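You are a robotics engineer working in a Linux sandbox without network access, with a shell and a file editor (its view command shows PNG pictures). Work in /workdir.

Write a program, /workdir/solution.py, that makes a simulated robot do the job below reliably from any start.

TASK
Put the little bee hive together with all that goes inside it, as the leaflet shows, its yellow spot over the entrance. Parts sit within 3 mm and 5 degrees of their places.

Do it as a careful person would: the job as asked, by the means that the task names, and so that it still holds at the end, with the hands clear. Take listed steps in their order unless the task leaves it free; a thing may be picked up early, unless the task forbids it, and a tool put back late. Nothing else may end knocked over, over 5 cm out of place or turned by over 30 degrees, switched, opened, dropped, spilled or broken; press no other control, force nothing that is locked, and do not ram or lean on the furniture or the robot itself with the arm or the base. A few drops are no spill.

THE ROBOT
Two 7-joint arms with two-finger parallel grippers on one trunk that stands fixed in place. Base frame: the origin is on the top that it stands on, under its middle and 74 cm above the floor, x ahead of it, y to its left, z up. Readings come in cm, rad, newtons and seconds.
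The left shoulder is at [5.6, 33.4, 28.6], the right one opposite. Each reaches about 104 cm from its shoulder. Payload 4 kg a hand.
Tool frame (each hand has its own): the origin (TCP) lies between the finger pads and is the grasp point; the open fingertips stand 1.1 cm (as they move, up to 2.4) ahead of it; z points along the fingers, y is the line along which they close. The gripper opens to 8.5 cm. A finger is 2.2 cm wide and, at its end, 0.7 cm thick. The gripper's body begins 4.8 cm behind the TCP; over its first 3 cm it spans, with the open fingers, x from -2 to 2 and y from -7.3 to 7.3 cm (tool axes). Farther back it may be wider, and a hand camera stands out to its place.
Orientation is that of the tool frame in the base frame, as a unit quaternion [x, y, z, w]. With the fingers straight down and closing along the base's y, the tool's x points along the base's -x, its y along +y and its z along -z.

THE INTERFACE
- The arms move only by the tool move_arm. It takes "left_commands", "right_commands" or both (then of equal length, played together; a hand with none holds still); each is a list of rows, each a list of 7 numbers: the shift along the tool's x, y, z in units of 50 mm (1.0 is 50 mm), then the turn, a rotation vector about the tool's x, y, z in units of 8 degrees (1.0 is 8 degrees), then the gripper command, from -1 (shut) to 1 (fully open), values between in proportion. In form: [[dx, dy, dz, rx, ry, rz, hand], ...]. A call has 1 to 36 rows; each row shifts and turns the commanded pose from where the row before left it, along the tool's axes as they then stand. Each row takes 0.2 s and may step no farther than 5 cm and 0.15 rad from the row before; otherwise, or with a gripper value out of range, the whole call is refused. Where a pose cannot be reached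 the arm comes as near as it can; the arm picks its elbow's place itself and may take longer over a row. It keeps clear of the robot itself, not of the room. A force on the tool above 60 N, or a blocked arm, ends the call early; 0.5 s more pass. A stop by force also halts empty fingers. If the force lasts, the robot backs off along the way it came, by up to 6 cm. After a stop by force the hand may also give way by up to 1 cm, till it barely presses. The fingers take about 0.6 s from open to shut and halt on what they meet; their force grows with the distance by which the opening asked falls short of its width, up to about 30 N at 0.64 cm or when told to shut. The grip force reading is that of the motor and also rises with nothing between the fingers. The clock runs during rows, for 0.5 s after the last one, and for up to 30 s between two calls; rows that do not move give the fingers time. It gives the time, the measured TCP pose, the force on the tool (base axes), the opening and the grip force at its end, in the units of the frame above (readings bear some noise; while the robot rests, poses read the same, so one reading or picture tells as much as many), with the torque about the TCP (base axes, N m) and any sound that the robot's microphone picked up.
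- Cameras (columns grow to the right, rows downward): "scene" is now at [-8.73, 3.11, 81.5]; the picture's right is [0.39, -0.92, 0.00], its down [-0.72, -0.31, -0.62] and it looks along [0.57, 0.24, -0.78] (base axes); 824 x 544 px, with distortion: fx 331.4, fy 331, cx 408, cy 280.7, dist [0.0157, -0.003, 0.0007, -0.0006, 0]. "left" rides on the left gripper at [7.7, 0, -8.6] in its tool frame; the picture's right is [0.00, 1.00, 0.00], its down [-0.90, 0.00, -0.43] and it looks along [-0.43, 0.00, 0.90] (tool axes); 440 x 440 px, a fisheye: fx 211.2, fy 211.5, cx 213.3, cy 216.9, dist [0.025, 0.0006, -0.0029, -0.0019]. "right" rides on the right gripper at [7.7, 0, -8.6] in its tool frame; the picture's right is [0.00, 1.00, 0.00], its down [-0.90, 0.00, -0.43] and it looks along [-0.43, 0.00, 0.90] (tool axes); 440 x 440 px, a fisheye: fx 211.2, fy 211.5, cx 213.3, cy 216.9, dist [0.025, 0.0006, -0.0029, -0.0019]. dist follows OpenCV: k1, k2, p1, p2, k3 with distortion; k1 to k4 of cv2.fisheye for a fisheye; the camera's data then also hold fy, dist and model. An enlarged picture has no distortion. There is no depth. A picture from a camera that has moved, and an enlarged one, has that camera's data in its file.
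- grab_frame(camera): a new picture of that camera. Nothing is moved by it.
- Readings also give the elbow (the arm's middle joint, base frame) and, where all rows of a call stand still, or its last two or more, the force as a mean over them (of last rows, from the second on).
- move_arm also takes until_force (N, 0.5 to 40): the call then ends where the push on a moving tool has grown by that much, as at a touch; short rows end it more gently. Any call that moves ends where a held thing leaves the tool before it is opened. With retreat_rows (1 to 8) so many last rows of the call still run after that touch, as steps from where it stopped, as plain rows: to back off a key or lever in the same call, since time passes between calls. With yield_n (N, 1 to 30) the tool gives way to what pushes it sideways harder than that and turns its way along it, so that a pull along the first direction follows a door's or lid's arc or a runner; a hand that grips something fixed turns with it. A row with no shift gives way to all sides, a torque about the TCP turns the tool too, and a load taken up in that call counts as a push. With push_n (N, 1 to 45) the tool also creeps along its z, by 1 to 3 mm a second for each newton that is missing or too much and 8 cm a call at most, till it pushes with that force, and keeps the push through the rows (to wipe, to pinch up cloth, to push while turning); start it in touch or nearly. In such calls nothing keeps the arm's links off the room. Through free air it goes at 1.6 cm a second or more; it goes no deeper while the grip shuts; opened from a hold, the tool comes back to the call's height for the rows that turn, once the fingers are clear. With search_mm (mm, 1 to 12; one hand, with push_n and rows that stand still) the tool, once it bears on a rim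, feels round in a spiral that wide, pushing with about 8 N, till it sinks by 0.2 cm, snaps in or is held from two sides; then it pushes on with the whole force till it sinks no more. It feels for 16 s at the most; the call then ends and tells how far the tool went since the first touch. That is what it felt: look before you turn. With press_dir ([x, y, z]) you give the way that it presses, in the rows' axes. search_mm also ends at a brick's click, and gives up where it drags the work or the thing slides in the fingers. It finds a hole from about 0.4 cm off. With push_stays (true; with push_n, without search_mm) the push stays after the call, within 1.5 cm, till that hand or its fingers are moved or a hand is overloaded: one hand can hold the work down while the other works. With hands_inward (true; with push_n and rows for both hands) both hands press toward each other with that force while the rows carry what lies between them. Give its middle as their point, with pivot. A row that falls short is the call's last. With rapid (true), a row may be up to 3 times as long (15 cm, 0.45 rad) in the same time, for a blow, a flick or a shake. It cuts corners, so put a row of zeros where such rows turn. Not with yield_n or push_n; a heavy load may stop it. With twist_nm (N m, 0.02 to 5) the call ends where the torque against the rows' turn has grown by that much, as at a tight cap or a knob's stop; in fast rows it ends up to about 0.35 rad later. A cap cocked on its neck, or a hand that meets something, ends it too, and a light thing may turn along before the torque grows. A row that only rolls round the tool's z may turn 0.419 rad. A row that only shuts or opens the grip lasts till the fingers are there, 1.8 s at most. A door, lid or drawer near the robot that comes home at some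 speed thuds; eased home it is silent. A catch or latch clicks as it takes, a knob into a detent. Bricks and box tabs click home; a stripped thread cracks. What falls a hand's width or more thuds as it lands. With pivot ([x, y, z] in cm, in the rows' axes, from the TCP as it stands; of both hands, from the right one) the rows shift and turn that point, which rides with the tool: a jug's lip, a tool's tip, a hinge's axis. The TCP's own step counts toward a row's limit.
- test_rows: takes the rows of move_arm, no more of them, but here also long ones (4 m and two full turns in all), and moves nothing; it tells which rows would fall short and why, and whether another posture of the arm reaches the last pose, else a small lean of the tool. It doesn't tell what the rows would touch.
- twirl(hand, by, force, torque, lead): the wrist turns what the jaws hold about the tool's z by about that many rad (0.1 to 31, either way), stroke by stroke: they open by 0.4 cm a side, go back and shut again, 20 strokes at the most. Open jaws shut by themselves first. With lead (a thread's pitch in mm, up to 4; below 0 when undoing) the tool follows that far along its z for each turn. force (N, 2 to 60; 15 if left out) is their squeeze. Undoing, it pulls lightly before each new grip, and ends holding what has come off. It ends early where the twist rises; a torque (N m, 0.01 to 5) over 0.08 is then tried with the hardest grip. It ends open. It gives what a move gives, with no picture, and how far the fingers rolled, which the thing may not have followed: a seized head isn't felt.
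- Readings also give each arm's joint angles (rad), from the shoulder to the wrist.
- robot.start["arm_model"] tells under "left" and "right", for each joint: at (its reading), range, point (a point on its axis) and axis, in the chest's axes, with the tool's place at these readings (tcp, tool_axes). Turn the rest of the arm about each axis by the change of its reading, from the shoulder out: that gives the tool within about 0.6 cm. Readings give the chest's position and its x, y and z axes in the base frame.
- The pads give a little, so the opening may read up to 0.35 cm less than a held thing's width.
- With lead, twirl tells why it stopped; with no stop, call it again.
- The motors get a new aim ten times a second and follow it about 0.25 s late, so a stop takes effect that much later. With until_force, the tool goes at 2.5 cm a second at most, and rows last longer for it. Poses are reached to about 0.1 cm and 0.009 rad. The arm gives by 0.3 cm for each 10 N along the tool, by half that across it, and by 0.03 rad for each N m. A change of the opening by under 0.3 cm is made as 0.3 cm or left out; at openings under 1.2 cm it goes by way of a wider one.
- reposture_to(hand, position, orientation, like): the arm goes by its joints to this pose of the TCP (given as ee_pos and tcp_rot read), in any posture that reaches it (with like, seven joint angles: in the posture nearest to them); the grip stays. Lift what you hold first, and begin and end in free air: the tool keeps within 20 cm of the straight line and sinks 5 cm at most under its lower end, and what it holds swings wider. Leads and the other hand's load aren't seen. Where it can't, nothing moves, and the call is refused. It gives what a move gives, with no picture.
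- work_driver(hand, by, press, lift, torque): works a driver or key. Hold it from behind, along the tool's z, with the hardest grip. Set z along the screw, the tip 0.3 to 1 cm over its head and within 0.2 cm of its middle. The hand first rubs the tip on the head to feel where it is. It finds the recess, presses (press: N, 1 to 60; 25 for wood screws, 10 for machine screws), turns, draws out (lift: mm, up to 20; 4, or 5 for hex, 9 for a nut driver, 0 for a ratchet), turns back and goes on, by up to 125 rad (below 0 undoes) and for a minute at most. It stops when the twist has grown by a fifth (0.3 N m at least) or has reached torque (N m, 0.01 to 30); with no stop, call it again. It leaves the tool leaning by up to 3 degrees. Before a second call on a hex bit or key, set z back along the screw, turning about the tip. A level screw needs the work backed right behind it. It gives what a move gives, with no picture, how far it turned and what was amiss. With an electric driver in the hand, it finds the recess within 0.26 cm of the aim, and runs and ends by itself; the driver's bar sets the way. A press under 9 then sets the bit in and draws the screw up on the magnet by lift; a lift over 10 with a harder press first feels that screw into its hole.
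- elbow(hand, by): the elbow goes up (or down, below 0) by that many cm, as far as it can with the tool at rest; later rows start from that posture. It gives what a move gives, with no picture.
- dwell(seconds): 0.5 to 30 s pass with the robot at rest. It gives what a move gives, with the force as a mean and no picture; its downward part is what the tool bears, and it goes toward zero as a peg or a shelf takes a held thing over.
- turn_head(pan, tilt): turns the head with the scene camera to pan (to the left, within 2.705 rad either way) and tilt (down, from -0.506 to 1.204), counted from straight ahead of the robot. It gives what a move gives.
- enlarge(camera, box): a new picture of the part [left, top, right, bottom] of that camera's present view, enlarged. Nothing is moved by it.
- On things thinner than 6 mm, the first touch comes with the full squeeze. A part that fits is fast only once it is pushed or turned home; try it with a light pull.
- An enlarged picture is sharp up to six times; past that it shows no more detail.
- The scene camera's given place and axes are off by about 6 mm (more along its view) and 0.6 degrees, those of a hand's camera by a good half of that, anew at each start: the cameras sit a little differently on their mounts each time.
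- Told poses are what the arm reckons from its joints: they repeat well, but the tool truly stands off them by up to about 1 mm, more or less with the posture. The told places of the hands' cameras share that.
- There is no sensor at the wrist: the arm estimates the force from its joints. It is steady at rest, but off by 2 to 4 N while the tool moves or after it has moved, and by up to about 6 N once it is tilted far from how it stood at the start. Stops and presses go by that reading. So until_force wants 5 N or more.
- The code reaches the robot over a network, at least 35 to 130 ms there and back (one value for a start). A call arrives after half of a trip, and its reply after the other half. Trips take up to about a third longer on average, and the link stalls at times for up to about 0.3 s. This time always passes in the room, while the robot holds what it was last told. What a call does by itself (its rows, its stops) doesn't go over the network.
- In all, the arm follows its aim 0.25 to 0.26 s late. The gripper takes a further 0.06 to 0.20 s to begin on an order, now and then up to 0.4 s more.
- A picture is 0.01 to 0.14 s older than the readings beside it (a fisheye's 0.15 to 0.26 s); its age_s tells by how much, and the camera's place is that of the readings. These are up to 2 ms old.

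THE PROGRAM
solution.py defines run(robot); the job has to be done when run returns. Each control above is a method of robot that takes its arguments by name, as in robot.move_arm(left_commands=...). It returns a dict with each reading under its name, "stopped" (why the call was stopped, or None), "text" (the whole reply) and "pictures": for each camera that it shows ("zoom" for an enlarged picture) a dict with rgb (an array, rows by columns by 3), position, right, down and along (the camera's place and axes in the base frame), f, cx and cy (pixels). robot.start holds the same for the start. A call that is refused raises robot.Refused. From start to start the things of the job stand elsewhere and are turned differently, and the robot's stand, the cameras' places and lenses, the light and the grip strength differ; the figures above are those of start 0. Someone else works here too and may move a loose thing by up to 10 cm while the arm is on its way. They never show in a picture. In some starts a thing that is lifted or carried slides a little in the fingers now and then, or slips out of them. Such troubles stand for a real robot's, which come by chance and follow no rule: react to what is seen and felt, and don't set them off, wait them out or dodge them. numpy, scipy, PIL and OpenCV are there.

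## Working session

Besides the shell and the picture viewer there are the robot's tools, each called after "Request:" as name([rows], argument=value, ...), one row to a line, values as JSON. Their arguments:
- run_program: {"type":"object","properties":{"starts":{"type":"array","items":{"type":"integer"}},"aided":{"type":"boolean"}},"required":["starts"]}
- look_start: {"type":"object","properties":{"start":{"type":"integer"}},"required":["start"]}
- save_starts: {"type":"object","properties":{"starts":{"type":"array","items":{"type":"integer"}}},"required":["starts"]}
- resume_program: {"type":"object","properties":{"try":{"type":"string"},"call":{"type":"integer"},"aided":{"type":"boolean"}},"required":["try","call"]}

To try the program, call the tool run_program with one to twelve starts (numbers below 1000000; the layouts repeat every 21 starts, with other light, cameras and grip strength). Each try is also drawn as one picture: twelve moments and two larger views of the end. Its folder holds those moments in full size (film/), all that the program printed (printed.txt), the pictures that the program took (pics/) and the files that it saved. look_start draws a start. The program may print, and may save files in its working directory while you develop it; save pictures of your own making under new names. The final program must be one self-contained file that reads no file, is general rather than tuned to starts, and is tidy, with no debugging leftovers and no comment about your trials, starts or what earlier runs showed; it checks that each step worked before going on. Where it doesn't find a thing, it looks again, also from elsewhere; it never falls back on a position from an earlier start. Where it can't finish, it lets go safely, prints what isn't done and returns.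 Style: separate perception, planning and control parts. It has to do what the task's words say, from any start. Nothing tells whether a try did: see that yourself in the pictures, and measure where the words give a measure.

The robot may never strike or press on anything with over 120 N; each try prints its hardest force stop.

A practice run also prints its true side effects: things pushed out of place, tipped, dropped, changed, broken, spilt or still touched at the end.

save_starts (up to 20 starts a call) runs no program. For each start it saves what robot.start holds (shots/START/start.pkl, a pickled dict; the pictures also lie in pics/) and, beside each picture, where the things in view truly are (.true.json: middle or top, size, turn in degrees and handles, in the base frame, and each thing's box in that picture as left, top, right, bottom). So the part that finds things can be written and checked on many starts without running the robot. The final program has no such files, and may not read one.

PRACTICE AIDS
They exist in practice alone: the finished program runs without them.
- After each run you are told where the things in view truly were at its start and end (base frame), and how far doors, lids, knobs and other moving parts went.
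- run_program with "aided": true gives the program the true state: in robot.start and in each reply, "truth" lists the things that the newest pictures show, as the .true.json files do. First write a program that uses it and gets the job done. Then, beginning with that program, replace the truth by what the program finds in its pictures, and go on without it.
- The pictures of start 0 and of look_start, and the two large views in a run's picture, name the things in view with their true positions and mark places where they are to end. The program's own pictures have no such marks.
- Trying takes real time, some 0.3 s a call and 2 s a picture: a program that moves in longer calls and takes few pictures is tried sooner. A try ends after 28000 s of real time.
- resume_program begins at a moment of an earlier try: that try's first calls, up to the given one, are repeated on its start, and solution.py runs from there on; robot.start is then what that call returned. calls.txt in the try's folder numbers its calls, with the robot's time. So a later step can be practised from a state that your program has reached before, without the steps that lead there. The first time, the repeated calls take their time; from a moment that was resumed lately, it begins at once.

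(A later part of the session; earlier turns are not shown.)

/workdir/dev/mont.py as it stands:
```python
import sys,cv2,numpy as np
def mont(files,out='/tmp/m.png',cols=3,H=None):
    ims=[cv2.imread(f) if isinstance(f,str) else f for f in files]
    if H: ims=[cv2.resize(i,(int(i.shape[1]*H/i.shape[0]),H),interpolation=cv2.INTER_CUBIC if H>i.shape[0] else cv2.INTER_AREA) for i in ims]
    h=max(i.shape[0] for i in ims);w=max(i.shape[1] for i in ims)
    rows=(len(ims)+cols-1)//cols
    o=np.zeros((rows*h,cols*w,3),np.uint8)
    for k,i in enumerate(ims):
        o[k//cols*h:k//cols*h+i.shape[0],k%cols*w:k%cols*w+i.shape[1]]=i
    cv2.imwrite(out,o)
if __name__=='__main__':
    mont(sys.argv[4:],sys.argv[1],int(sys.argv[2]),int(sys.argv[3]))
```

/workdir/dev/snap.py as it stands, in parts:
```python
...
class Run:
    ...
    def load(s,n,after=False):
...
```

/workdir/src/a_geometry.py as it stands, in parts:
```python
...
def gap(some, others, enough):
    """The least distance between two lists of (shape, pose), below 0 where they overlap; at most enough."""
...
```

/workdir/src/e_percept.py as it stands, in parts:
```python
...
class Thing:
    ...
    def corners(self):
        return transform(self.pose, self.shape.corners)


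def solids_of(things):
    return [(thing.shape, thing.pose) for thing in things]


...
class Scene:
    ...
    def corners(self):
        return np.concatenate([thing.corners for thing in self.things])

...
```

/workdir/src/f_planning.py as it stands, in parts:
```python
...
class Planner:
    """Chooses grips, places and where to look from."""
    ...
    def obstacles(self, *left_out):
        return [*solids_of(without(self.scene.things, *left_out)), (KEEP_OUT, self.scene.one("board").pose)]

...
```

```bash
cd /workdir; cat src/g_control.py src/h_job.py
```

```text
# ======================================================================== control

FAST, CARRYING, GENTLE, CREEPING = 4.8, 3.0, 1.0, 0.25  # cm a row


class Rig:
    """Moves the arms and the fingers and takes the pictures."""

    def __init__(self, robot):
        self.robot, self.reading = robot, robot.start
        self.opening = dict.fromkeys(HANDS, FULL_OPENING)
        self.aim = {hand: self.tool(hand) for hand in HANDS}  # the orientation last commanded
        pictures = robot.start["pictures"]
        self.lenses = {camera: Lens(pictures[camera]) for camera in (*HANDS, "scene")}
        self.mounts = {hand: inverse(self.tool(hand)) @ camera_pose(pictures[hand]) for hand in HANDS}
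        self.head = camera_pose(pictures["scene"])

    def tool(self, hand):
        return pose(self.reading[f"{hand}_ee_pos"], Rotation.from_quat(self.reading[f"{hand}_tcp_rot"]).as_matrix())

    def width(self, hand):
        return self.reading[f"{hand}_grip_width"]

    def force(self, hand):
        return np.array(self.reading[f"{hand}_ft_force"])

    def still_row(self, hand):
        return [0.0] * 6 + [2 * self.opening[hand] / FULL_OPENING - 1]

    def rows(self, hand, waypoints, speed):
        """Eased rows from the present pose through the waypoints, and the orientation that each commands."""
        here, aim = self.tool(hand), self.aim[hand]
        lag = pose(turn=here[:3, :3].T @ aim[:3, :3])
        rows, last = [], here
        for goal in waypoints:
            sweep = length(lean_and_roll(goal) - lean_and_roll(here))
            effort = max(length(goal[:3, 3] - here[:3, 3]) / speed, sweep / min(0.115, speed / 25))
            count = int(np.ceil(1.5 * effort)) if effort > 1 else 1
            for share in np.arange(1, count + 1) / count:
                point = between(here, goal, share * share * (3 - 2 * share))
                shift = aim[:3, :3].T @ (point[:3, 3] - last[:3, 3])
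                turn = turn_of(inverse(aim) @ point @ lag)
                last, aim = point, point @ lag
                rows.append(([*map(float, shift / 5), *map(float, np.degrees(turn) / 8), self.still_row(hand)[6]], aim))
            here = goal
        return rows

    def move(self, paths, speed=FAST, guard=None, rest=0):
        """Takes hands through their waypoints. Returns why the move was stopped, or None."""
        plans = {hand: self.rows(hand, waypoints, speed) for hand, waypoints in paths.items()}
        count = max(map(len, plans.values())) + rest
        for hand, plan in plans.items():
            plan += [(self.still_row(hand), plan[-1][1])] * (count - len(plan))
        for first in range(0, count, 36):
            batch = {hand: plan[first:first + 36] for hand, plan in plans.items()}
            self.reading = self.robot.move_arm(
                **{f"{hand}_commands": [row for row, _ in plan] for hand, plan in batch.items()},
                **({"until_force": guard} if guard else {}))
            stopped = self.reading["stopped"]
            for hand, plan in batch.items():
                aims = [aim for _, aim in plan]
                if stopped:
                    self.aim[hand] = min([self.aim[hand], *aims], key=lambda aim: self.offset(hand, aim))
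                else:
                    self.aim[hand] = aims[-1]
            if stopped:
                return stopped
        return None

    def offset(self, hand, goal):
        """How far the tool is from a pose; a turn counts as the way of a point 10 cm out."""
        here = self.tool(hand)
        return length(goal[:3, 3] - here[:3, 3]) + 10 * angle_between(here, goal)

    def settle(self, hand, goal, point):
        """Works off the arm's friction until a point that rides with the tool is over where the goal puts it."""
        local = transform(inverse(goal), point)
        for _ in range(3):
            here = self.tool(hand)
            miss = point - transform(here, local)
            level = angle_between(here, goal) < 0.01
            if level and length(miss[:2]) < 0.05:
                break
            stopped = self.move({hand: [shifted(here, miss) if level else goal]}, GENTLE, rest=1)
            if stopped:
                return stopped
        return None

    def jaws(self, hand, opening):
        self.opening[hand] = float(np.clip(opening, 0, FULL_OPENING))
        self.reading = self.robot.move_arm(**{f"{hand}_commands": [self.still_row(hand)]})

    def raise_elbow(self, hand, goal):
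        """Goes to a pose in the posture with the elbow up and the wrist unwound."""
        line = goal[:3, 3] - shoulder(hand)
        self.reading = self.robot.reposture_to(
            hand=hand, position=goal[:3, 3].tolist(),
            orientation=Rotation.from_matrix(goal[:3, :3]).as_quat().tolist(),
            like=[float(-HANDS[hand] * np.arctan2(line[1], line[0])), 0.2, 0.0, 1.55, 0.0, 1.1, 0.0])
        self.aim[hand] = self.tool(hand) if self.offset(hand, goal) > 0.6 else goal

    def face(self, point):
        """Turns the head to a point."""
        line = point - self.head[:3, 3]
        self.reading = self.robot.turn_head(pan=float(np.arctan2(point[1], point[0])),
                                            tilt=float(np.arctan2(-line[2], length(line[:2]))))
        self.head = camera_pose(self.picture("scene"))

    def picture(self, camera, points=None):
        """A picture, enlarged to the points if any are given."""
        place = self.head if camera == "scene" else self.tool(camera) @ self.mounts[camera]
        window = None if points is None else self.lenses[camera].window(transform(inverse(place), points))
        if window is None:
            return self.robot.grab_frame(camera=camera)["pictures"][camera]
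        return self.robot.enlarge(camera=camera, box=window)["pictures"]["zoom"]


# ======================================================================== the job

WORK_AREA = np.array([(39, -40, 0), (83, 64, 8)], float)  # the part of the table that both arms serve
ATTEMPTS = 14
GUARD = 8.0  # N
GATE = 0.8  # a part over its entry, for the last look before it goes in
NUDGES = 0.08 * np.array([0 * X, -X, X, 0 * X, -Y, Y])  # off the seat, for one try after another
SWINGS = (0, 0.014, -0.014, 0.026, -0.026)  # of a part whose foot has caught in its guides


class Job:
    def __init__(self, robot):
        self.rig, self.scene = Rig(robot), Scene()
        self.planner = Planner(self.scene)
        self.hand = "left"  # the one at work
        self.held = None  # the plan of the part that is in a hand
        self.home = None  # the tool's pose where it took that part up
        self.least_width = 0.0  # of the fingers while the part is between them
        self.rolls = cycle((0, 1.3, -1.3, 0.6, 1.9, -0.6))  # of the hand for one look after another
        self.doubts = []

    # -------------------------------------------------------------------- looking

    def look(self, camera, points=None):
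        rig = self.rig
        solids = [solid for hand in HANDS for solid in hand_solids(rig.tool(hand), rig.width(hand), hand != camera)]
        limbs = np.concatenate([np.linspace(rig.reading[f"{hand}_elbow"], joint, 10) for hand in HANDS
                                for joint in (shoulder(hand), wrist_of(rig.tool(hand)))])
        return View(rig.picture(camera, points), self.scene.mounts[camera], solids, limbs)

    def look_at_seat(self, plan):
        """Views of a part and its seat from the hand at work, the idle hand and the head."""
        near = np.concatenate([plan.thing.corners, transform(plan.seat(plan.entry), plan.thing.shape.corners)])
        return [self.look(self.hand, box_round(near, 2)),
                self.look(other_hand(self.hand), box_round(np.concatenate([near, plan.base.corners]), 0.5)),
                self.look("scene", box_round(np.concatenate([near, self.scene.hive[0].corners]), 0.5))]

    def clear_view(self):
        """Brings both arms up and aside, elbows high, and turns the head to the table."""
        rig = self.rig
        rig.move({hand: [shifted(rig.tool(hand), Z * (36 - rig.tool(hand)[2, 3])),
                         pose((48, 36 * side, 36), rig.tool(hand)[:3, :3])] for hand, side in HANDS.items()})
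        for hand, side in HANDS.items():
            rig.raise_elbow(hand, pose((52, 42 * side, 34), -0.26 * Y) @ FACING)
        rig.face(WORK_AREA.mean(0))

    def survey(self):
        """Finds the whole kit: the large parts with the head, then all of it from above."""
        rig, scene = self.rig, self.scene
        area, views = WORK_AREA[:, :2], []
        for aside, height in ((21, 22), (13, 27), (29, 25)):
            head = self.look("scene", box_round(WORK_AREA))
            scene.discover([head], LANDMARKS, area)
            middle = np.mean(bounds(scene.corners) if len(scene.things) > 2 else WORK_AREA, 0)
            hands = []
            for roll in (0, 1.4, -1.4) if aside > 20 else (0, 1.4):
                rig.move({hand: [station(middle + Y * aside * side, roll * side, height)]
                          for hand, side in HANDS.items()}, rest=3)
                hands += [self.look(hand) for hand in HANDS]
            scene.discover(hands, LANDMARKS, area)
            scene.calibrate(head, hands)
            views = [*views[:7], head, *hands]
            scene.discover(views, KIT, area)
            if not scene.missing(KIT):
                scene.refine(views)
                scene.hive = [scene.one("floor")]
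                return
        raise Impasse("not found: " + ", ".join(scene.missing(KIT)))

    def search(self, thing, seat):
        """Finds a part that is not where it should be: round its last place first, then all over the board."""
        scene, last = self.scene, thing.middle
        thing.settled = False
        patches = transform(scene.one("board").pose, np.outer((-33, -11, 11, 33), Y))
        views = []
        for point, reach in ((last, 13), (last, 17), *((patch, 21) for patch in patches[length(patches - last).argsort()])):
            aside = point[1] - scene.hive[0].middle[1]
            self.take_turn(self.hand if aside * HANDS[self.hand] > -12 else other_hand(self.hand))
            area = scene.area(point, reach)
            region = box_round(np.c_[area, (0, 12)])
            views = views[:2] if point is last else []
            for _ in range(2):
                self.travel(self.hand, self.planner.lookout(self.hand, point, next(self.rolls)), FULL_OPENING)
                views.append(self.look(self.hand, region))
            views += [self.look(other_hand(self.hand), region), self.look("scene", region)]
            if scene.hive_evidence(views) < SURE:
                scene.trace_hive(views)
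            if scene.recover(views, thing, area, [thing.pose, seat()]):
                return
        raise Impasse(f"the {thing.kind} is nowhere to be seen")

    # -------------------------------------------------------------------- moving

    def check(self, stopped):
        """Notes where the held part has got to, and whether it is still held."""
        plan = self.held
        if plan and plan.hand == self.hand:
            plan.thing.pose = self.rig.tool(plan.hand) @ inverse(plan.grip.tool)
        if plan and (self.rig.width(plan.hand) < self.least_width or "left the tool" in (stopped or "")):
            self.held, plan.thing.gripped = None, False
            self.scene.let_fall(plan.thing)
            raise Setback("the part slipped out")

    def go(self, waypoints, speed, hand=None, rest=2):
        stopped = self.rig.move({hand or self.hand: waypoints}, speed, rest=rest)
        self.check(stopped)
        if stopped:
            raise Setback(stopped)

    def feel_towards(self, goal, speed, guard=GUARD):
        """Moves until the hand or its load meets something. True if it got to the goal."""
        rig = self.rig
        before, last_stop = rig.force(self.hand), None
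        for _ in range(3):
            stopped = rig.move({self.hand: [goal]}, speed, guard)
            self.check(stopped)
            if not stopped or length(rig.force(self.hand) - before) > 0.7 * guard \
                    or last_stop is not None and rig.offset(self.hand, last_stop) < 0.4:
                break
            last_stop = rig.tool(self.hand)
        return not stopped

    def rise(self, height, speed=GENTLE):
        self.go([shifted(self.rig.tool(self.hand), Z * height)], speed, rest=0)

    def way_to(self, hand, goal, load, room, rise=0.0):
        rig, other = self.rig, other_hand(hand)
        carried = self.held.thing if self.held and self.held.hand == hand else None
        way = route(hand, rig.tool(hand), goal, load,
                    self.planner.obstacles(carried) + hand_solids(rig.tool(other), rig.width(other)), room, rise)
        if way is None:
            raise Setback("there is no way for the hand")
        return way

    def travel(self, hand, goal, opening):
        """Takes an empty hand to a pose, over everything in between."""
        rig = self.rig
        if rig.offset(hand, goal) > 1 or abs(rig.opening[hand] - opening) > 0.3:
            way = self.way_to(hand, goal, lambda tool: hand_solids(tool, opening), EMPTY_ROOM)
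            rig.opening[hand] = opening
            self.go(way, FAST, hand, rest=3)

    def take_turn(self, hand):
        """Gives the work to one hand; the other goes to watch."""
        self.hand = hand
        self.travel(other_hand(hand), self.planner.post(other_hand(hand)), FULL_OPENING)

    def carry(self, goal):
        """Lifts the held part free, all the way with care where it is in the hive, and takes it to a pose."""
        part, hive = self.held.thing.corners, np.concatenate([thing.corners for thing in self.scene.hive])
        low, high = bounds(hive)
        inside = ((part.mean(0) > low) & (part.mean(0) < high))[:2].all()
        height = max(2.0, (high[2] + 0.5 - part[:, 2].min()) * inside)
        if not self.feel_towards(shifted(self.rig.tool(self.hand), Z * height), GENTLE, 2 * GUARD):
            raise Setback("the part is stuck")
        rise = max(LIFT - height, 0) if self.home is not None else 0
        self.go(self.way_to(self.hand, goal, self.held.load, LOADED_ROOM, rise), CARRYING)
        if self.rig.offset(self.hand, goal) > 2:
            raise Setback("the arm falls short")

    # -------------------------------------------------------------------- taking

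    def pick(self, plan):
        """Takes a part up. False if it turned out to lie elsewhere and needs a new plan."""
        scene, thing, planned = self.scene, plan.thing, plan.grasp
        self.take_turn(plan.hand)
        self.travel(self.hand, plan.drawn_back(planned), plan.opening)
        views = [self.look(self.hand, box_round(thing.corners, 3)), self.look("scene", box_round(scene.corners))]
        if not thing.settled or tilt_of(thing.pose) > 0.1:
            views += [self.look(camera, box_round(thing.corners, 5)) for camera in (other_hand(self.hand), "scene")]
        scene.refresh(views)
        if not scene.confirm(views, thing):
            raise Setback("the part is not where it was")
        if length(plan.grasp[:3, 3] - planned[:3, 3]) > 1 or angle_between(plan.grasp, planned) > 0.15:
            return False
        self.grasp(plan)
        self.home = self.rig.tool(self.hand)
        return True

    def grasp(self, plan):
        """Brings the fingers round a part from just off it, sees that it is between them, and shuts them."""
        rig, thing = self.rig, plan.thing
        self.go([plan.drawn_back(plan.grasp)], 1.5 * GENTLE, rest=0)
        if rig.offset(self.hand, plan.drawn_back(plan.grasp)) > 1:
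            raise Setback("the arm falls short")
        self.feel_towards(plan.grasp, GENTLE / 2)
        views = [self.look(self.hand, box_round(thing.corners, 2)), self.look("scene", box_round(thing.corners, 4))]
        if not self.scene.confirm(views, thing) or rig.offset(self.hand, plan.grasp) > 0.9:
            raise Setback("the part is not between the fingers")
        self.squeeze(plan.grip.width, HANDLING[thing.kind].soft)
        self.held, thing.settled, thing.gripped = plan, False, True

    def squeeze(self, width, soft):
        """Shuts the fingers on a part; on a soft one by small steps, and only until it is held."""
        rig = self.rig
        for opening in np.arange(width + 0.31, width - 0.7, -0.31) if soft else (0,):
            rig.jaws(self.hand, opening)
            if rig.width(self.hand) < width and rig.reading[f"{self.hand}_grasp_force"] > 3.5:
                break
        if not max(width - 0.38, 0.12) < rig.width(self.hand) < width + 0.3:
            raise Setback("the fingers did not close on the part")
        self.least_width = 0.7 * opening + 0.3 * rig.width(self.hand)

    def hand_over(self, step, giver):
        """Holds a part out and takes it with the other hand. Returns that hand's plan."""
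        rig, thing, planned = self.rig, giver.thing, giver.taker
        self.carry(giver.tool())
        self.hand, tool = planned.hand, rig.tool(giver.hand)
        try:
            self.travel(self.hand, planned.drawn_back(planned.grasp, STAGE), planned.opening)
            self.measure(giver, [self.look(camera, box_round(thing.corners, 3)) for camera in (*HANDS, "scene")])
            taker = next((plan for plan in self.planner.takers(step, giver, tool) if within_reach(plan.hand, plan.grasp)
                          and angle_between(plan.grasp, rig.tool(self.hand)) < 0.45), None)
            if taker is None:
                raise Setback("the part cannot be taken over as it is held")
            rig.opening[self.hand] = taker.opening
            self.grasp(taker)
        except Setback:
            self.back_off(STAGE)
            self.take_turn(giver.hand)
            raise
        self.home = None
        self.let_go(giver, STAGE)
        self.take_turn(taker.hand)
        return taker

    def let_go(self, plan, room=HOVER):
        if self.held is plan:
            self.held, plan.thing.gripped = None, False
        self.rig.jaws(plan.hand, plan.released)
        self.go([plan.drawn_back(self.rig.tool(plan.hand), room)], 1.5 * GENTLE, plan.hand)

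    def back_off(self, distance):
        """Opens the empty hand and draws it back along its fingers."""
        rig = self.rig
        rig.jaws(self.hand, max(rig.opening[self.hand], rig.width(self.hand) + 0.6, 1.6))
        rig.move({self.hand: [rig.tool(self.hand) @ pose(-distance * Z)]}, 1.5 * GENTLE)

    def put_down(self):
        """Sets the held part down where it was taken up, or else at a free spot."""
        goal = self.planner.resting_place(self.held) if self.home is None else self.home
        if self.rig.offset(self.hand, goal) > 2.5:
            self.carry(shifted(goal, Z * LIFT))
        self.feel_towards(shifted(goal, -0.1 * Z), GENTLE / 2)
        self.let_go(self.held)

    def shove(self, thing):
        """Pushes a part that no grip can get at to where there is more room, if that can be done."""
        if found := self.planner.shove(thing):
            hand, (above, start, end, away) = found
            self.take_turn(hand)
            self.travel(hand, above, 0)
            if self.feel_towards(start, GENTLE / 2):
                self.feel_towards(end, GENTLE / 2)
            self.go([shifted(self.rig.tool(hand), (away - end)[:3, 3])], GENTLE)

    # -------------------------------------------------------------------- fitting

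    def measure(self, plan, views=None):
        """Sees how the part sits in the fingers and where the hive stands."""
        tool, before = self.rig.tool(plan.hand), plan.thing.pose
        if not self.scene.measure(views or self.look_at_seat(plan), plan.thing, tool):
            plan.thing.pose = before
            raise Setback("the held part or the hive cannot be made out")
        plan.grip = replace(plan.grip, tool=inverse(plan.thing.pose) @ tool)

    def settle(self, goal, point):
        stopped = self.rig.settle(self.hand, goal, point)
        self.check(stopped)
        return not stopped

    def align(self, plan):
        """Brings the part upright to the gate, right over its entry. False if it can't."""
        gate = plan.entry + GATE
        for _ in range(4):
            if not self.feel_towards(plan.tool(gate), GENTLE / 2):
                return False
            self.measure(plan)
            miss = plan.thing.corners - transform(plan.seat(gate), plan.thing.shape.corners)
            if length(miss * (1, 1, 0.5)).max() < 0.3:
                return self.settle(plan.tool(gate), plan.seat(gate)[:3, 3])
        return False

    def sink(self, goal, speed):
        """Lowers the part to a pose. False if it catches on the way."""
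        return self.feel_towards(goal, speed) and self.rig.tool(self.hand)[2, 3] < goal[2, 3] + 0.3

    def slide(self, plan, height):
        """Lets the part down in its guides; where its foot catches, swings that a little to either side."""
        goal = plan.tool(height)
        if self.sink(goal, GENTLE / 2):
            return True
        for swing in np.diff(SWINGS):
            self.rise(1.0)
            tool = self.rig.tool(self.hand)
            self.go([turned(tool, swing * plan.seat()[:3, 1], tool[:3, 3])], GENTLE)
            tool = self.rig.tool(self.hand)
            if self.sink(shifted(tool, Z * (goal - tool)[2, 3]), CREEPING):
                return True
        return False

    def centre(self, plan, height):
        """Lowers the part in its guides and brings its top right over the seat. False if it doesn't hang there."""
        tool, top = plan.tool(height), Z * plan.thing.shape.high[2]
        if not self.feel_towards(tool, GENTLE / 2):
            return False
        self.measure(plan)
        point = transform(tool @ inverse(plan.grip.tool), top)
        miss = (transform(plan.seat(), top) - point) * (1, 1, 0)
        return seated(plan.thing, plan.seat(height), slack=2.5) and self.settle(shifted(tool, miss), point + miss)

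    def touch_down(self, goal, press=0.0):
        """Sets the part down on its place, pushes it home if it needs that, and eases off."""
        before = self.rig.force(self.hand)
        self.feel_towards(shifted(goal, -Z * (0.1 + 0.04 * press)), CREEPING, max(press, GUARD))
        push = (self.rig.force(self.hand) - before)[2]
        if push > 5:
            self.rise(0.03 * (push - 2), CREEPING)

    def lower(self, plan):
        """Lets the part down from the gate. True if it may be let go where it then is."""
        drop = self.planner.drop(plan)
        if drop is None:
            raise Setback("the part sits badly in the fingers")
        if plan.entry < drop + 3 or self.sink(plan.tool(plan.entry - 0.5), CREEPING) and self.slide(plan, drop + 0.8):
            if drop == 0:
                self.touch_down(plan.tool(), plan.press)
            elif self.centre(plan, drop):
                return True
        self.measure(plan)
        return seated(plan.thing, plan.seat())

    def insert(self, plan):
        """Takes the held part to the hive, lets it into its seat and sees how it sits there."""
        self.carry(plan.tool(plan.entry + APPROACH))
        self.measure(plan)
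        place = plan.place
        for nudge in NUDGES:
            plan.place = shifted(place, nudge)
            if self.align(plan) and self.lower(plan):
                break
            self.rise(max(plan.seat(plan.entry + GATE + 0.5)[2, 3] - plan.thing.pose[2, 3], 0.5))
        else:
            raise Setback("the part does not go in")
        self.let_go(plan)
        plan.thing.pose = plan.seat()
        if not self.scene.measure(self.look_at_seat(plan), plan.thing):
            raise Setback("the part is not at its seat")

    def build_in(self, step):
        """Brings the next part to its seat, whatever happens to it on the way."""
        thing, seat, lost = self.planner.next_part(step), lambda: self.planner.seat(step), False
        for _ in range(ATTEMPTS):
            try:
                if lost:
                    self.put_down() if self.held else self.back_off(3)
                    self.search(thing, seat)
                elif plan := self.planner.plan(step, thing):
                    if self.pick(plan):
                        self.insert(self.hand_over(step, plan) if plan.taker else plan)
                elif seated(thing, seat(), slack=2):
                    break
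                else:
                    self.shove(thing)
                    self.search(thing, seat)
                lost = False
            except Setback:
                lost = True
            if not lost and seated(thing, seat()):
                break
        if self.held or not seated(thing, seat(), slack=2):
            raise Impasse(f"the {step.kind} could not be brought to its seat")
        if not seated(thing, seat(), slack=1.15):
            self.doubts.append(step.kind)
        self.scene.take_in(thing, seat())

    def stand_back(self):
        """Leaves both hands empty and clear of the hive."""
        if self.held:
            self.feel_towards(shifted(self.rig.tool(self.hand), -Z * self.held.thing.corners[:, 2].min()), GENTLE)
            self.let_go(self.held)
        for hand in HANDS if self.scene.hive else ():
            self.travel(hand, self.planner.post(hand), FULL_OPENING)


def run(robot):
    job, left = Job(robot), list(STEPS)
    try:
        job.clear_view()
        job.survey()
        while left:
            job.build_in(left[0])
            left.pop(0)
    except (Impasse, Setback, robot.Refused) as reason:
        print(f"Stopped: {reason}. Not in place: {', '.join(step.kind for step in left)}.")
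    try:
        job.stand_back()
    except (Setback, robot.Refused) as reason:
        print(f"The hands could not go back to their posts: {reason}.")
    if job.doubts:
        print(f"Not quite in place: {', '.join(job.doubts)}.")
    elif not left:
        print("The hive is together.")
```

```bash
cd /workdir; cat dev/snap.py dev/sub.py; cat /tmp/el.py; cat /tmp/s1.py; ls dev runs | tr '\n' ' '; ls runs/019_start1102
```

```text
import sys,time,glob,pickle,zlib,os
sys.path.insert(0,'/workdir/dev')
exec(''.join(open(f).read() for f in sorted(glob.glob('/workdir/src/*.py'))))
from mont import mont
np.set_printoptions(precision=2,suppress=True,linewidth=190)
NAMES = {'hive floor':'floor','entrance block':'block','hive body':'body','queen excluder':'excluder','wax frame':'frame','frame feeder':'feeder','fondant block':'fondant','crown board':'crown','feed hole cork':'cork','queen cell plug':'plug','hive roof':'roof'}
class Run:
    def __init__(s,name):
        s.dir='/workdir/runs/'+name;s.snaps=pickle.load(open(s.dir+'/snaps.pkl','rb'));f=s.dir+'/crc.pkl'
        if not os.path.exists(f): pickle.dump({zlib.crc32(np.ascontiguousarray(cv2.imread(p)[...,::-1]).tobytes()):p for p in glob.glob(s.dir+'/pics/*.png')},open(f,'wb'))
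        s.crc=pickle.load(open(f,'rb'))
    def load(s,n,after=False):
        d=s.snaps[n];sc=Scene();sc.things=[Thing(k,p.copy()) for k,p in d['after' if after else 'things']];sc.hive=[sc.things[i] for i in d['hive']]
        for t,v in zip(sc.things,d.get('settled',())): t.settled=v
        for c,e in d['mounts'].items(): sc.mounts[c].error=e.copy()
        V=[]
        for m in d['views']:
            pic=dict(m['pic'],rgb=np.ascontiguousarray(cv2.imread(s.crc[m['crc']])[...,::-1]))
            V.append(View(pic,sc.mounts[m['cam']],[x for h in HANDS for x in hand_solids(m['tools'][h],m['widths'][h],h!=m['cam'])],m['limbs']));V[-1].meta=m
        return sc,V,(sc.things[d['thing']] if d['thing'] is not None else None),d
def truth(d,thing):
    c=[t for t in d['truth'] if NAMES.get(t['name'])==thing.kind]
    return min(c,key=lambda t:length(np.array(t['centre'])-thing.middle)) if c else dict(centre=[np.nan]*3,tilt=0,yaw=0)
def draw(view,things,scenery,scale=1,crop=None):
    im=cv2.resize(view.rgb[...,::-1],None,fx=scale,fy=scale,interpolation=cv2.INTER_CUBIC)
    for k,t in enumerate(things):
        P,_=view.edges_of(t,scenery)
        for u in (view.project(P)+.5)*scale-.5: cv2.circle(im,tuple((u*16).round().astype(int)),12,(255,0,255) if k==0 else (255,255,0),-1,cv2.LINE_AA,4)
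    if crop:
        u=view.project(things[0].middle)*scale;r=int(max(view.scale(things[0].middle)*things[0].shape.radius*crop*scale,30))
        im=cv2.getRectSubPix(im,(2*r,2*r),tuple(map(float,u)))
    return im
def show(run,ns,out='/tmp/m.png',crop=1.3,H=400,cols=3):
    R=Run(run);ims=[]
    for n in ns:
        sc,V,t,d=R.load(n,True)
        ims+=[draw(v,[t]+without(sc.hive,t),sc.things,2,crop) for v in V]
    mont(ims,out,cols,H)
if __name__=='__main__': show(sys.argv[1],list(map(int,sys.argv[2:])))
def sub(f,a,b):
    f=f if '/' in f else __import__('glob').glob('/workdir/src/'+f+'*')[0]
    s=open(f).read(); assert s.count(a)>=1,(f,a); open(f,'w').write(s.replace(a,b,1))
exec(open('/workdir/dev/snap.py').read().split("if __name__")[0])
def swivel(hand,tool,elbow):
    way=unit(wrist_of(tool)-shoulder(hand));up=unit(Z-way*way[2]);out=np.cross(up,way)*HANDS[hand]
    e=elbow-shoulder(hand);return np.degrees(np.arctan2(e@out,e@up))
for run in sys.argv[1:]:
    S=pickle.load(open('/workdir/runs/'+run+'/snaps.pkl','rb'));print(run)
    for k,h in enumerate(HANDS):
        out=[];last=None
        for d in S:
            m=d['views'][-1];sw=swivel(h,m['tools'][h],m['limbs'][20*k])
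            if last is None or abs(sw-last)>9: out.append('%d:%d'%(d['t'],sw));last=sw
        print('  ',h,' '.join(out))
exec(open('/workdir/dev/snap.py').read().split("if __name__")[0])
R=Run('019_start1100')
sc,V,t,d=R.load(24,True);P=Planner(sc)
print([(o.kind,o.middle,round(float(g),2)) for o in without(sc.things,t) if (g:=gap(solids_of([t]),solids_of([o]),1))<1])
foot = np.append(t.middle[:2], t.corners[:, 2].min());print(foot)
p0=t.pose
for dist in (2,3,4):
  for sh in circle(dist,corners=4):
    shift=np.array([*sh,0]);t.pose=p0
    g=min(gap([(t.shape, shifted(t.pose, some + 0.2 * Z))], P.obstacles(t), 0) for some in np.linspace(0 * Z, shift, 12))
    if g<-.6: continue
    ps=[next(P.pushes(t,foot+Z*h,shift),None) for h in (0,2,4)]
    t.pose=shifted(p0,shift);t0=time.time();pl=P.plan(STEPS[2],t)
    print(shift,'%.2f'%g,[p and p[0] for p in ps],pl and (pl.hand,bool(pl.taker)),'%.1f'%(time.time()-t0))
dev: col1.py e1.py e2.py e3.py e4.py e5.py e6.py e7.py e8.py fit1.py fit2.py fit3.py geo.py kin0.py lib0.py lib1.py lint.py mk.sh mont.py o1.py o2.py p1.py p2.py p3.py plan1.py plan2.py plan3.py plan4.py plan5.py pmodel.py snap.py state.pkl state_old.pkl sub.py tail.py  runs: 002_start1 003_start0 004_start0 005_start0 006_start0 007_start0 008_start0 009_start0 010_start1 010_start2 010_start3 010_start4 011_start10 011_start11 011_start12 011_start13 011_start14 011_start15 011_start16 011_start5 011_start6 011_start7 011_start8 011_start9 012_start0 012_start1 012_start2 012_start3 013_start0 013_start1 013_start2 013_start3 014_start4 014_start5 014_start6 014_start7 015_start1008 015_start1010 015_start1013 015_start1016 016_start2 016_start3 016_start4 016_start6 017_start4 017_start5 017_start6 017_start7 018_start10 018_start11 018_start8 018_start9 019_start1100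 019_start1101 019_start1102 019_start1103 020_start1103 calls.txt
crc.pkl
film
film.png
log.txt
pics
printed.txt
snaps.pkl
solution.py
```

```bash
cd /workdir; for s in 1100 1102 1103; do echo == $s; cut -c1-170 runs/019_start$s/printed.txt | head -48; done
```

```text
== 1100
The hive is together.
t 1653 pics 338 cpu 741
98 INJECT block 2 at [66.46, 8.5, 9.08]
112 found block [69.06  8.43  1.6 ] [   0.     0.  -178.9] rr [-0.04 -0.07  0.  ]
238 INJECT excluder 6 at [66.19, -6.09, 26.3]
253 found excluder [ 66.73 -10.21   7.34] [43.9 -0.  -0. ] rr [ 0.03 -0.11 -0.06]
253 no plan
253 shove excluder None
298 found excluder [ 66.76 -10.27   7.35] [43.9 -0.1  0. ] rr [ 0.06 -0.17 -0.05]
298 no plan
298 shove excluder None
336 found excluder [ 66.75 -10.29   7.36] [43.9 -0.   0. ] rr [ 0.05 -0.19 -0.04]
336 no plan
336 shove excluder None
382 found excluder [ 66.71 -10.2    7.35] [43.9  0.   0. ] rr [ 0.01 -0.1  -0.05]
382 no plan
382 Impasse build_in no plan twice
382 SKIP excluder
382 no plan
382 shove frame None
426 found frame [ 66.57 -16.14   5.95] [-0.   0.   0.1] rr [ 0.07 -0.14 -0.05]
426 no plan
426 shove frame None
455 found frame [ 66.55 -21.15   5.95] [-0.  -0.   0.1] rr [ 0.05 -0.15 -0.05]
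514 no plan
514 shove frame None
530 found frame [ 66.56 -16.15   5.95] [   0.    -0.  -179.9] rr [ 0.06 -0.15 -0.05]
530 no plan
530 shove frame None
575 found frame [ 66.57 -16.15   5.95] [-0.   0.   0.1] rr [ 0.07 -0.15 -0.05]
575 no plan
575 shove frame None
604 found frame [ 66.56 -16.17   5.95] [-0.  0.  0.] rr [ 0.06 -0.17 -0.05]
604 no plan
604 Impasse build_in no plan twice
604 SKIP frame
642 INJECT frame 5 at [66.52, -26.06, 27.75]
658 #43 trace_hive True [-0.12  0.07  0.  ]
658 found frame [ 66.69 -24.5    5.88] [   0.1  -31.7 -177.1] rr [ 0.09 -0.1  -0.02]
738 Setback pick the part is not where it was
758 #54 trace_hive True [-0.14  0.06 -0.  ]
758 found frame [ 85.57 -17.4    7.86] [ 93.9  74.1 -10.2] rr [19.07 -1.4   1.86]
== 1102
Stopped: the roof could not be brought to its seat. Not in place: roof.
t 1942 pics 433 cpu 716
96 INJECT block 1 at [68.43, 8.64, 9.04]
109 found block [69.21  8.64  1.6 ] [   0.     0.  -179.5] rr [-0.09  0.14  0.  ]
236 INJECT excluder 11 at [60.36, 2.68, 29.34]
250 found excluder [52.84  1.61  5.96] [ 124.   -18.2 -125.8] rr [-0.16  0.01 -0.04]
250 no plan
250 shove excluder ('right', array([45.19,  0.23,  3.49]), array([49.79,  0.23,  3.49]))
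314 found excluder [56.88  1.83  5.87] [ 121.5  -16.5 -122.9] rr [-0.12  0.03 -0.03]
348 Setback grasp the part is not between the fingers
359 found excluder [56.91  1.82  5.9 ] [ 121.6  -16.4 -122.8] rr [-0.09  0.02  0.  ]
394 Setback grasp the part is not between the fingers
409 found excluder [56.86  1.81  5.86] [ 121.6  -16.4 -122.9] rr [-0.14  0.01 -0.04]
447 Setback grasp the part is not between the fingers
466 found excluder [56.91  1.91  5.85] [ 121.7  -16.5 -122.7] rr [-0.09  0.11 -0.05]
497 Setback grasp the part is not between the fingers
508 found excluder [56.95  1.9   5.85] [ 121.7  -16.4 -122.7] rr [-0.05  0.1  -0.05]
586 handed over excluder
642 INJECT frame 15 at [55.32, 7.68, 27.84]
656 found frame [57.26  4.78 18.51] [0.1 0.1 0.4] rr [-0.14 -0.02 -0.09]
737 INJECT frame 3 at [66.4, -15.97, 25.01]
755 found frame [ 66.4  -16.01   5.95] [-0.  -0.   0.8] rr [-0.1  -0.01 -0.05]
915 INJECT feeder 8 at [62.09, 28.7, 25.02]
925 found feeder [63.17 30.2   4.65] [ -0.   -0.  179.7] rr [-0.13  0.1  -0.05]
1007 INJECT fondant 20 at [51.58, 18.88, 24.52]
1022 found fondant [52.04 18.97 10.61] [   0.1    2.4 -178.9] rr [-0.16  0.07 -0.09]
1066 INJECT crown 27 at [45.65, 12.93, 21.39]
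1089 found crown [51.4  13.01 15.89] [-0.  -4.3 -0.1] rr [-0.1   0.11  0.09]
1162 INJECT cork 12 at [59.17, 19.84, 23.22]
1172 found cork [61.65 20.38  3.16] [-0.2  0.4  0. ] rr [-0.15  0.18 -0.04]
1205 Setback grasp the part is not between the fingers
1221 found cork [61.61 20.39  3.17] [-0.4  4.   0. ] rr [-0.19  0.19 -0.03]
1253 Setback grasp the part is not between the fingers
1273 found cork [61.65 20.39  3.14] [ 0.1  0.8 -0. ] rr [-0.15  0.19 -0.06]
1353 INJECT plug 2 at [69.35, 16.98, 15.38]
1363 found plug [69.32 16.97  3.11] [-1.4  0.7  0. ] rr [-0.18  0.07  0.11]
1440 INJECT roof 16 at [51.12, 23.16, 27.74]
1523 found roof [54.85 46.16  4.5 ] [-179.5   12.8   -0. ] rr [-0.25  0.06  0.  ]
1596 handed over roof
1625 lower failed roof [-0.07 -0.05  1.07] tilt 0.2 turn 0.0
1644 lower failed roof [-0.07 -0.13  1.07] tilt 0.4 turn 0.0
1660 lower failed roof [-0.09 -0.16  1.06] tilt 0.3 turn 0.2
== 1103
Stopped: the frame could not be brought to its seat. Not in place: frame, frame, frame, feeder, fondant, crown, cork, plug, roof.
The hands could not go back to their posts: there is no way for the hand.
t 558 pics 109 cpu 224
108 INJECT block 8 at [57.7, 13.6, 8.61]
122 found block [57.63 13.89  3.45] [13.7 -2.9 -0.9] rr [-0.07 -0.01 -0.05]
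251 INJECT excluder 20 at [51.25, 21.17, 28.35]
266 found excluder [51.31 21.14 16.15] [  0.2 -48.8  -0.2] rr [-0.19 -0.06 -0.05]
266 Setback pick there is no way for the hand
313 found excluder [51.47 21.17 16.19] [-74.4  -0.1 163.8] rr [-0.03 -0.03 -0.01]
452 INJECT frame 21 at [51.35, 16.62, 28.03]
464 found frame [51.63 17.42 14.61] [  49.9  -81.  -123.6] rr [-0.07  0.02  0.01]
497 Setback go stopped in row 22 (left hand): the force on the tool passed its limit at 78 N (the readings are fro
505 Setback search there is no way for the hand
508 Setback search there is no way for the hand
510 Setback search there is no way for the hand
512 Setback search there is no way for the hand
514 Setback search there is no way for the hand
516 Setback search there is no way for the hand
530 #44 trace_hive True [ 0.22 -4.97 -0.  ]
530 found frame [52.05 12.06 14.7 ] [  53.5  -80.8 -110.9] rr [-0.15 -0.04  0.  ]
554 Setback pick there is no way for the hand
558 Setback search there is no way for the hand
558 Impasse build_in the frame could not be brought to its seat
558 SKIP frame
```

```bash
cd /workdir; cp -r src /tmp/src_before_021; cat > /tmp/f1.py <<'EOF'
exec(open('/workdir/dev/snap.py').read().split("if __name__")[0])
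R=Run('019_start1100')
for n in range(53,len(R.snaps)):
    d=R.snaps[n]
    if d['name']=='recover':
        sc,V,t,d=R.load(n,True);P=Planner(sc)
        print(n,d['t'],d['result'],t.kind,t.middle,t.corners[:,2].min(),gap(solids_of([t]),P.obstacles(t),3))
        if n>60: break
EOF
OMP_NUM_THREADS=1 python3 /tmp/f1.py; head -c 1500 runs/018_start8/calls.txt; cat dev/plan1.py; cat dev/plan5.py
```

```text
1 3.4 s move_arm
2 12.8 s reposture_to
3 21.8 s reposture_to
4 22.9 s turn_head
5 23.0 s grab_frame
6 23.1 s enlarge
7 30.6 s move_arm
8 30.7 s grab_frame
9 30.8 s grab_frame
10 35.8 s move_arm
11 35.9 s grab_frame
12 36.0 s grab_frame
13 43.8 s move_arm
14 45.1 s move_arm
15 45.2 s grab_frame
16 45.3 s grab_frame
17 81.1 s move_arm
18 89.4 s move_arm
19 91.6 s move_arm
20 91.7 s enlarge
21 91.8 s enlarge
22 93.4 s move_arm
23 96.3 s move_arm
24 96.4 s enlarge
25 96.5 s enlarge
26 98.3 s move_arm
27 99.9 s move_arm
28 102.7 s move_arm
29 102.8 s enlarge
30 102.9 s enlarge
31 103.0 s enlarge
32 105.8 s move_arm
33 105.9 s enlarge
34 106.0 s enlarge
35 106.0 s enlarge
36 110.4 s move_arm
37 110.5 s enlarge
38 110.6 s enlarge
39 110.7 s enlarge
40 112.7 s move_arm
41 114.5 s move_arm
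42 114.6 s enlarge
43 114.7 s enlarge
44 114.8 s enlarge
45 123.4 s move_arm
46 130.3 s move_arm
47 130.3 s grab_frame
48 130.4 s enlarge
49 132.2 s move_arm
50 136.3 s move_arm
51 136.4 s grab_frame
52 136.5 s enlarge
53 138.4 s move_arm
54 139.8 s move_arm
55 144.4 s move_arm
56 144.5 s grab_frame
57 144.6 s enlarge
58 144.7 s enlarge
59 147.8 s move_arm
60 147.8 s grab_frame
61 147.9 s enlarge
62 148.0 s enlarge
63 152.1 s move_arm
64 152.2 s grab_frame
65 152.2 s enlarge
66 152.3 s enlarge
67 155.0 s move_arm
68 157.2 s move_arm
69 157.3 s grab_frame
70 157.4 s enlarge
71 157.5 s enlarge
72 164.7 s move_arm
73 164.8 s enlarge
74 164.9 s enlarge
75 166.5 s move_arm
76 170.1 s move_arm
77 170.2 s import sys,time,glob
exec(''.join(open(f).read() for f in sorted(glob.glob('/workdir/src/*.py'))))
np.set_printoptions(precision=2,suppress=True,linewidth=170)
OFF=[('board',0,0,0),('rack',0,0,0),('body',-8.5,-27,.9),('floor',-4.75,0,.9),('roof',-8,29,.9),('crown',9,32,.9),('feeder',9,16,.9),('fondant',10,-12.5,.9),('excluder',8.5,-19,.9)]+[('frame',8.5,y,.9) for y in(-24,-29,-34,-39)]+[('block',11.5,-4.5,.9),('plug',11.5,4,1.1),('cork',11.5,9.2,.9)]
def mk(O):
    sc=Scene();sc.things=[Thing(k,pose(np.add(O,(x,y,z)))) for k,x,y,z in OFF];sc.hive=[sc.one('floor')];return sc,Planner(sc)
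LR=lambda t:np.degrees(lean_and_roll(t))[[0,1,3]].round()
if __name__=='__main__':
  for O in((63,13,0),(58,13,0),(58,18,0)):
    sc,P=mk(O);hand='left'
    cur={h:P.post(h) for h in HANDS};print(O)
    for st in STEPS:
        t0=time.time();th=P.next_part(st);p=P.plan(st,th);t1=time.time()
        if p.hand!=hand: route(hand,cur[hand],P.post(hand),lambda t:hand_solids(t,8.5),P.obstacles(),4);cur[hand]=P.post(hand)
        hand=p.hand;oth=hand_solids(cur[other_hand(hand)],8.5)
        w1=route(hand,cur[hand],p.drawn_back(p.grasp),lambda t:hand_solids(t,p.opening),P.obstacles()+oth,4)
        w2=route(hand,shifted(p.grasp,2*Z),p.tool(st.entry+APPROACH),p.load,P.obstacles(th)+oth,2.4,2)
        print(' %-8s %-5s'%(st.kind,hand),p.taker is None,'lean',LR(p.grasp),'->',LR(p.tool()),'at',p.grip.tool[:3,3].round(1),'open %.2f drop %.1f'%(p.opening,P.drop(p)),'z',[round(w[2,3]) for w in w1],[round(w[2,3]) for w in w2],'wr %.0f'%max(length(wrist_of(w)-shoulder(hand)) for w in w1+w2),'t %.1f %.1f'%(t1-t0,time.time()-t1),end=' ')
        th.pose=p.seat();print('OVERLAP' if overlaps(th,sc.things) else '');sc.hive.append(th);cur[hand]=p.drawn_back(p.tool())
import sys;sys.path.insert(0,'/workdir/dev')
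from plan1 import *
rs=np.random.default_rng(int(sys.argv[1]));N=int(sys.argv[2])
def state(O,k):
    sc,P=mk(O)
    for st in STEPS[:k]:
        th=P.next_part(st);th.pose=P.seat(st);sc.hive.append(th)
    return sc,P
for arg in sys.argv[3:]:
  k,li=map(int,arg.split(','));st=STEPS[k];lie=SHAPES[st.kind].lies[li];ok=0
  for n in range(N):
    O=[(63,13,0),(58,13,0),(58,18,0)][n%3];sc,P=state(O,k);th=P.next_part(st);home=th.middle
    for _ in range(300):
        c=home+(P.seat(st)[:3,3]-home)*rs.uniform(0,1)+rs.normal(0,4,3);c[2]=BOARD_HEIGHT;h=rs.uniform(0,2*np.pi)
        th.pose=pose(c,Z*h)@pose(-transform(lie,th.shape.middle)*(1,1,0))@lie
        if (abs((th.middle-O)[:2])<(15,42)).all() and gap(solids_of([th]),solids_of(t for t in sc.things if t is not th and t.kind!='board'),1)>0.2: break
    relabel(th);out=''
    for rep in range(3):
        if P.plan(st,th): out+=' OK';break
        t0=time.time();f=P.shove(th);out+=' %s'%(th.middle-O)[:2].round(1)
        if not f: out+=' NOSHOVE %.0fs'%(time.time()-t0);break
        sh=(f[1][2]-f[1][1])[:3,3];sh=sh-.6*unit(sh);out+=' %s%s%s %.0fs'%(f[0][0],sh[:2].round(),LR(f[1][1]),time.time()-t0);th.pose=shifted(th.pose,sh)
    if out==' OK': ok+=1
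    else: print(st.kind,li,O,out,flush=True)
  print(st.kind,li,'ok at once',ok,'of',N,flush=True)Traceback (most recent call last):
  File "/tmp/f1.py", line 7, in <module>
    print(n,d['t'],d['result'],t.kind,t.middle,t.corners[:,2].min(),gap(solids_of([t]),P.obstacles(t),3))
                                                                                       ~~~~~~~~~~~^^^
  File "<string>", line 1387, in obstacles
  File "<string>", line 556, in solids_of
  File "<string>", line 544, in shape
KeyError: 'wasted'
```

```bash
cd /workdir; sed -i "s/^from mont import mont/from mont import mont\nGRIPPED_SHAPES['wasted']=SHAPES['wasted']=SHAPES['frame']/" dev/snap.py; OMP_NUM_THREADS=1 python3 /tmp/f1.py
```

```text
55 758.0 True frame [ 85.57 -17.4    7.86] 1.3574681271772793 1.3577365
59 802.7 True frame [ 66.53 -16.16   5.95] 0.8999999993229252 -0.028564453
60 836.3 True frame [ 66.56 -16.14   5.95] 0.8999999641388615 -0.028205216
61 869.7 True frame [ 66.61 -16.15   5.95] 0.8999999688780781 -0.052753925
```

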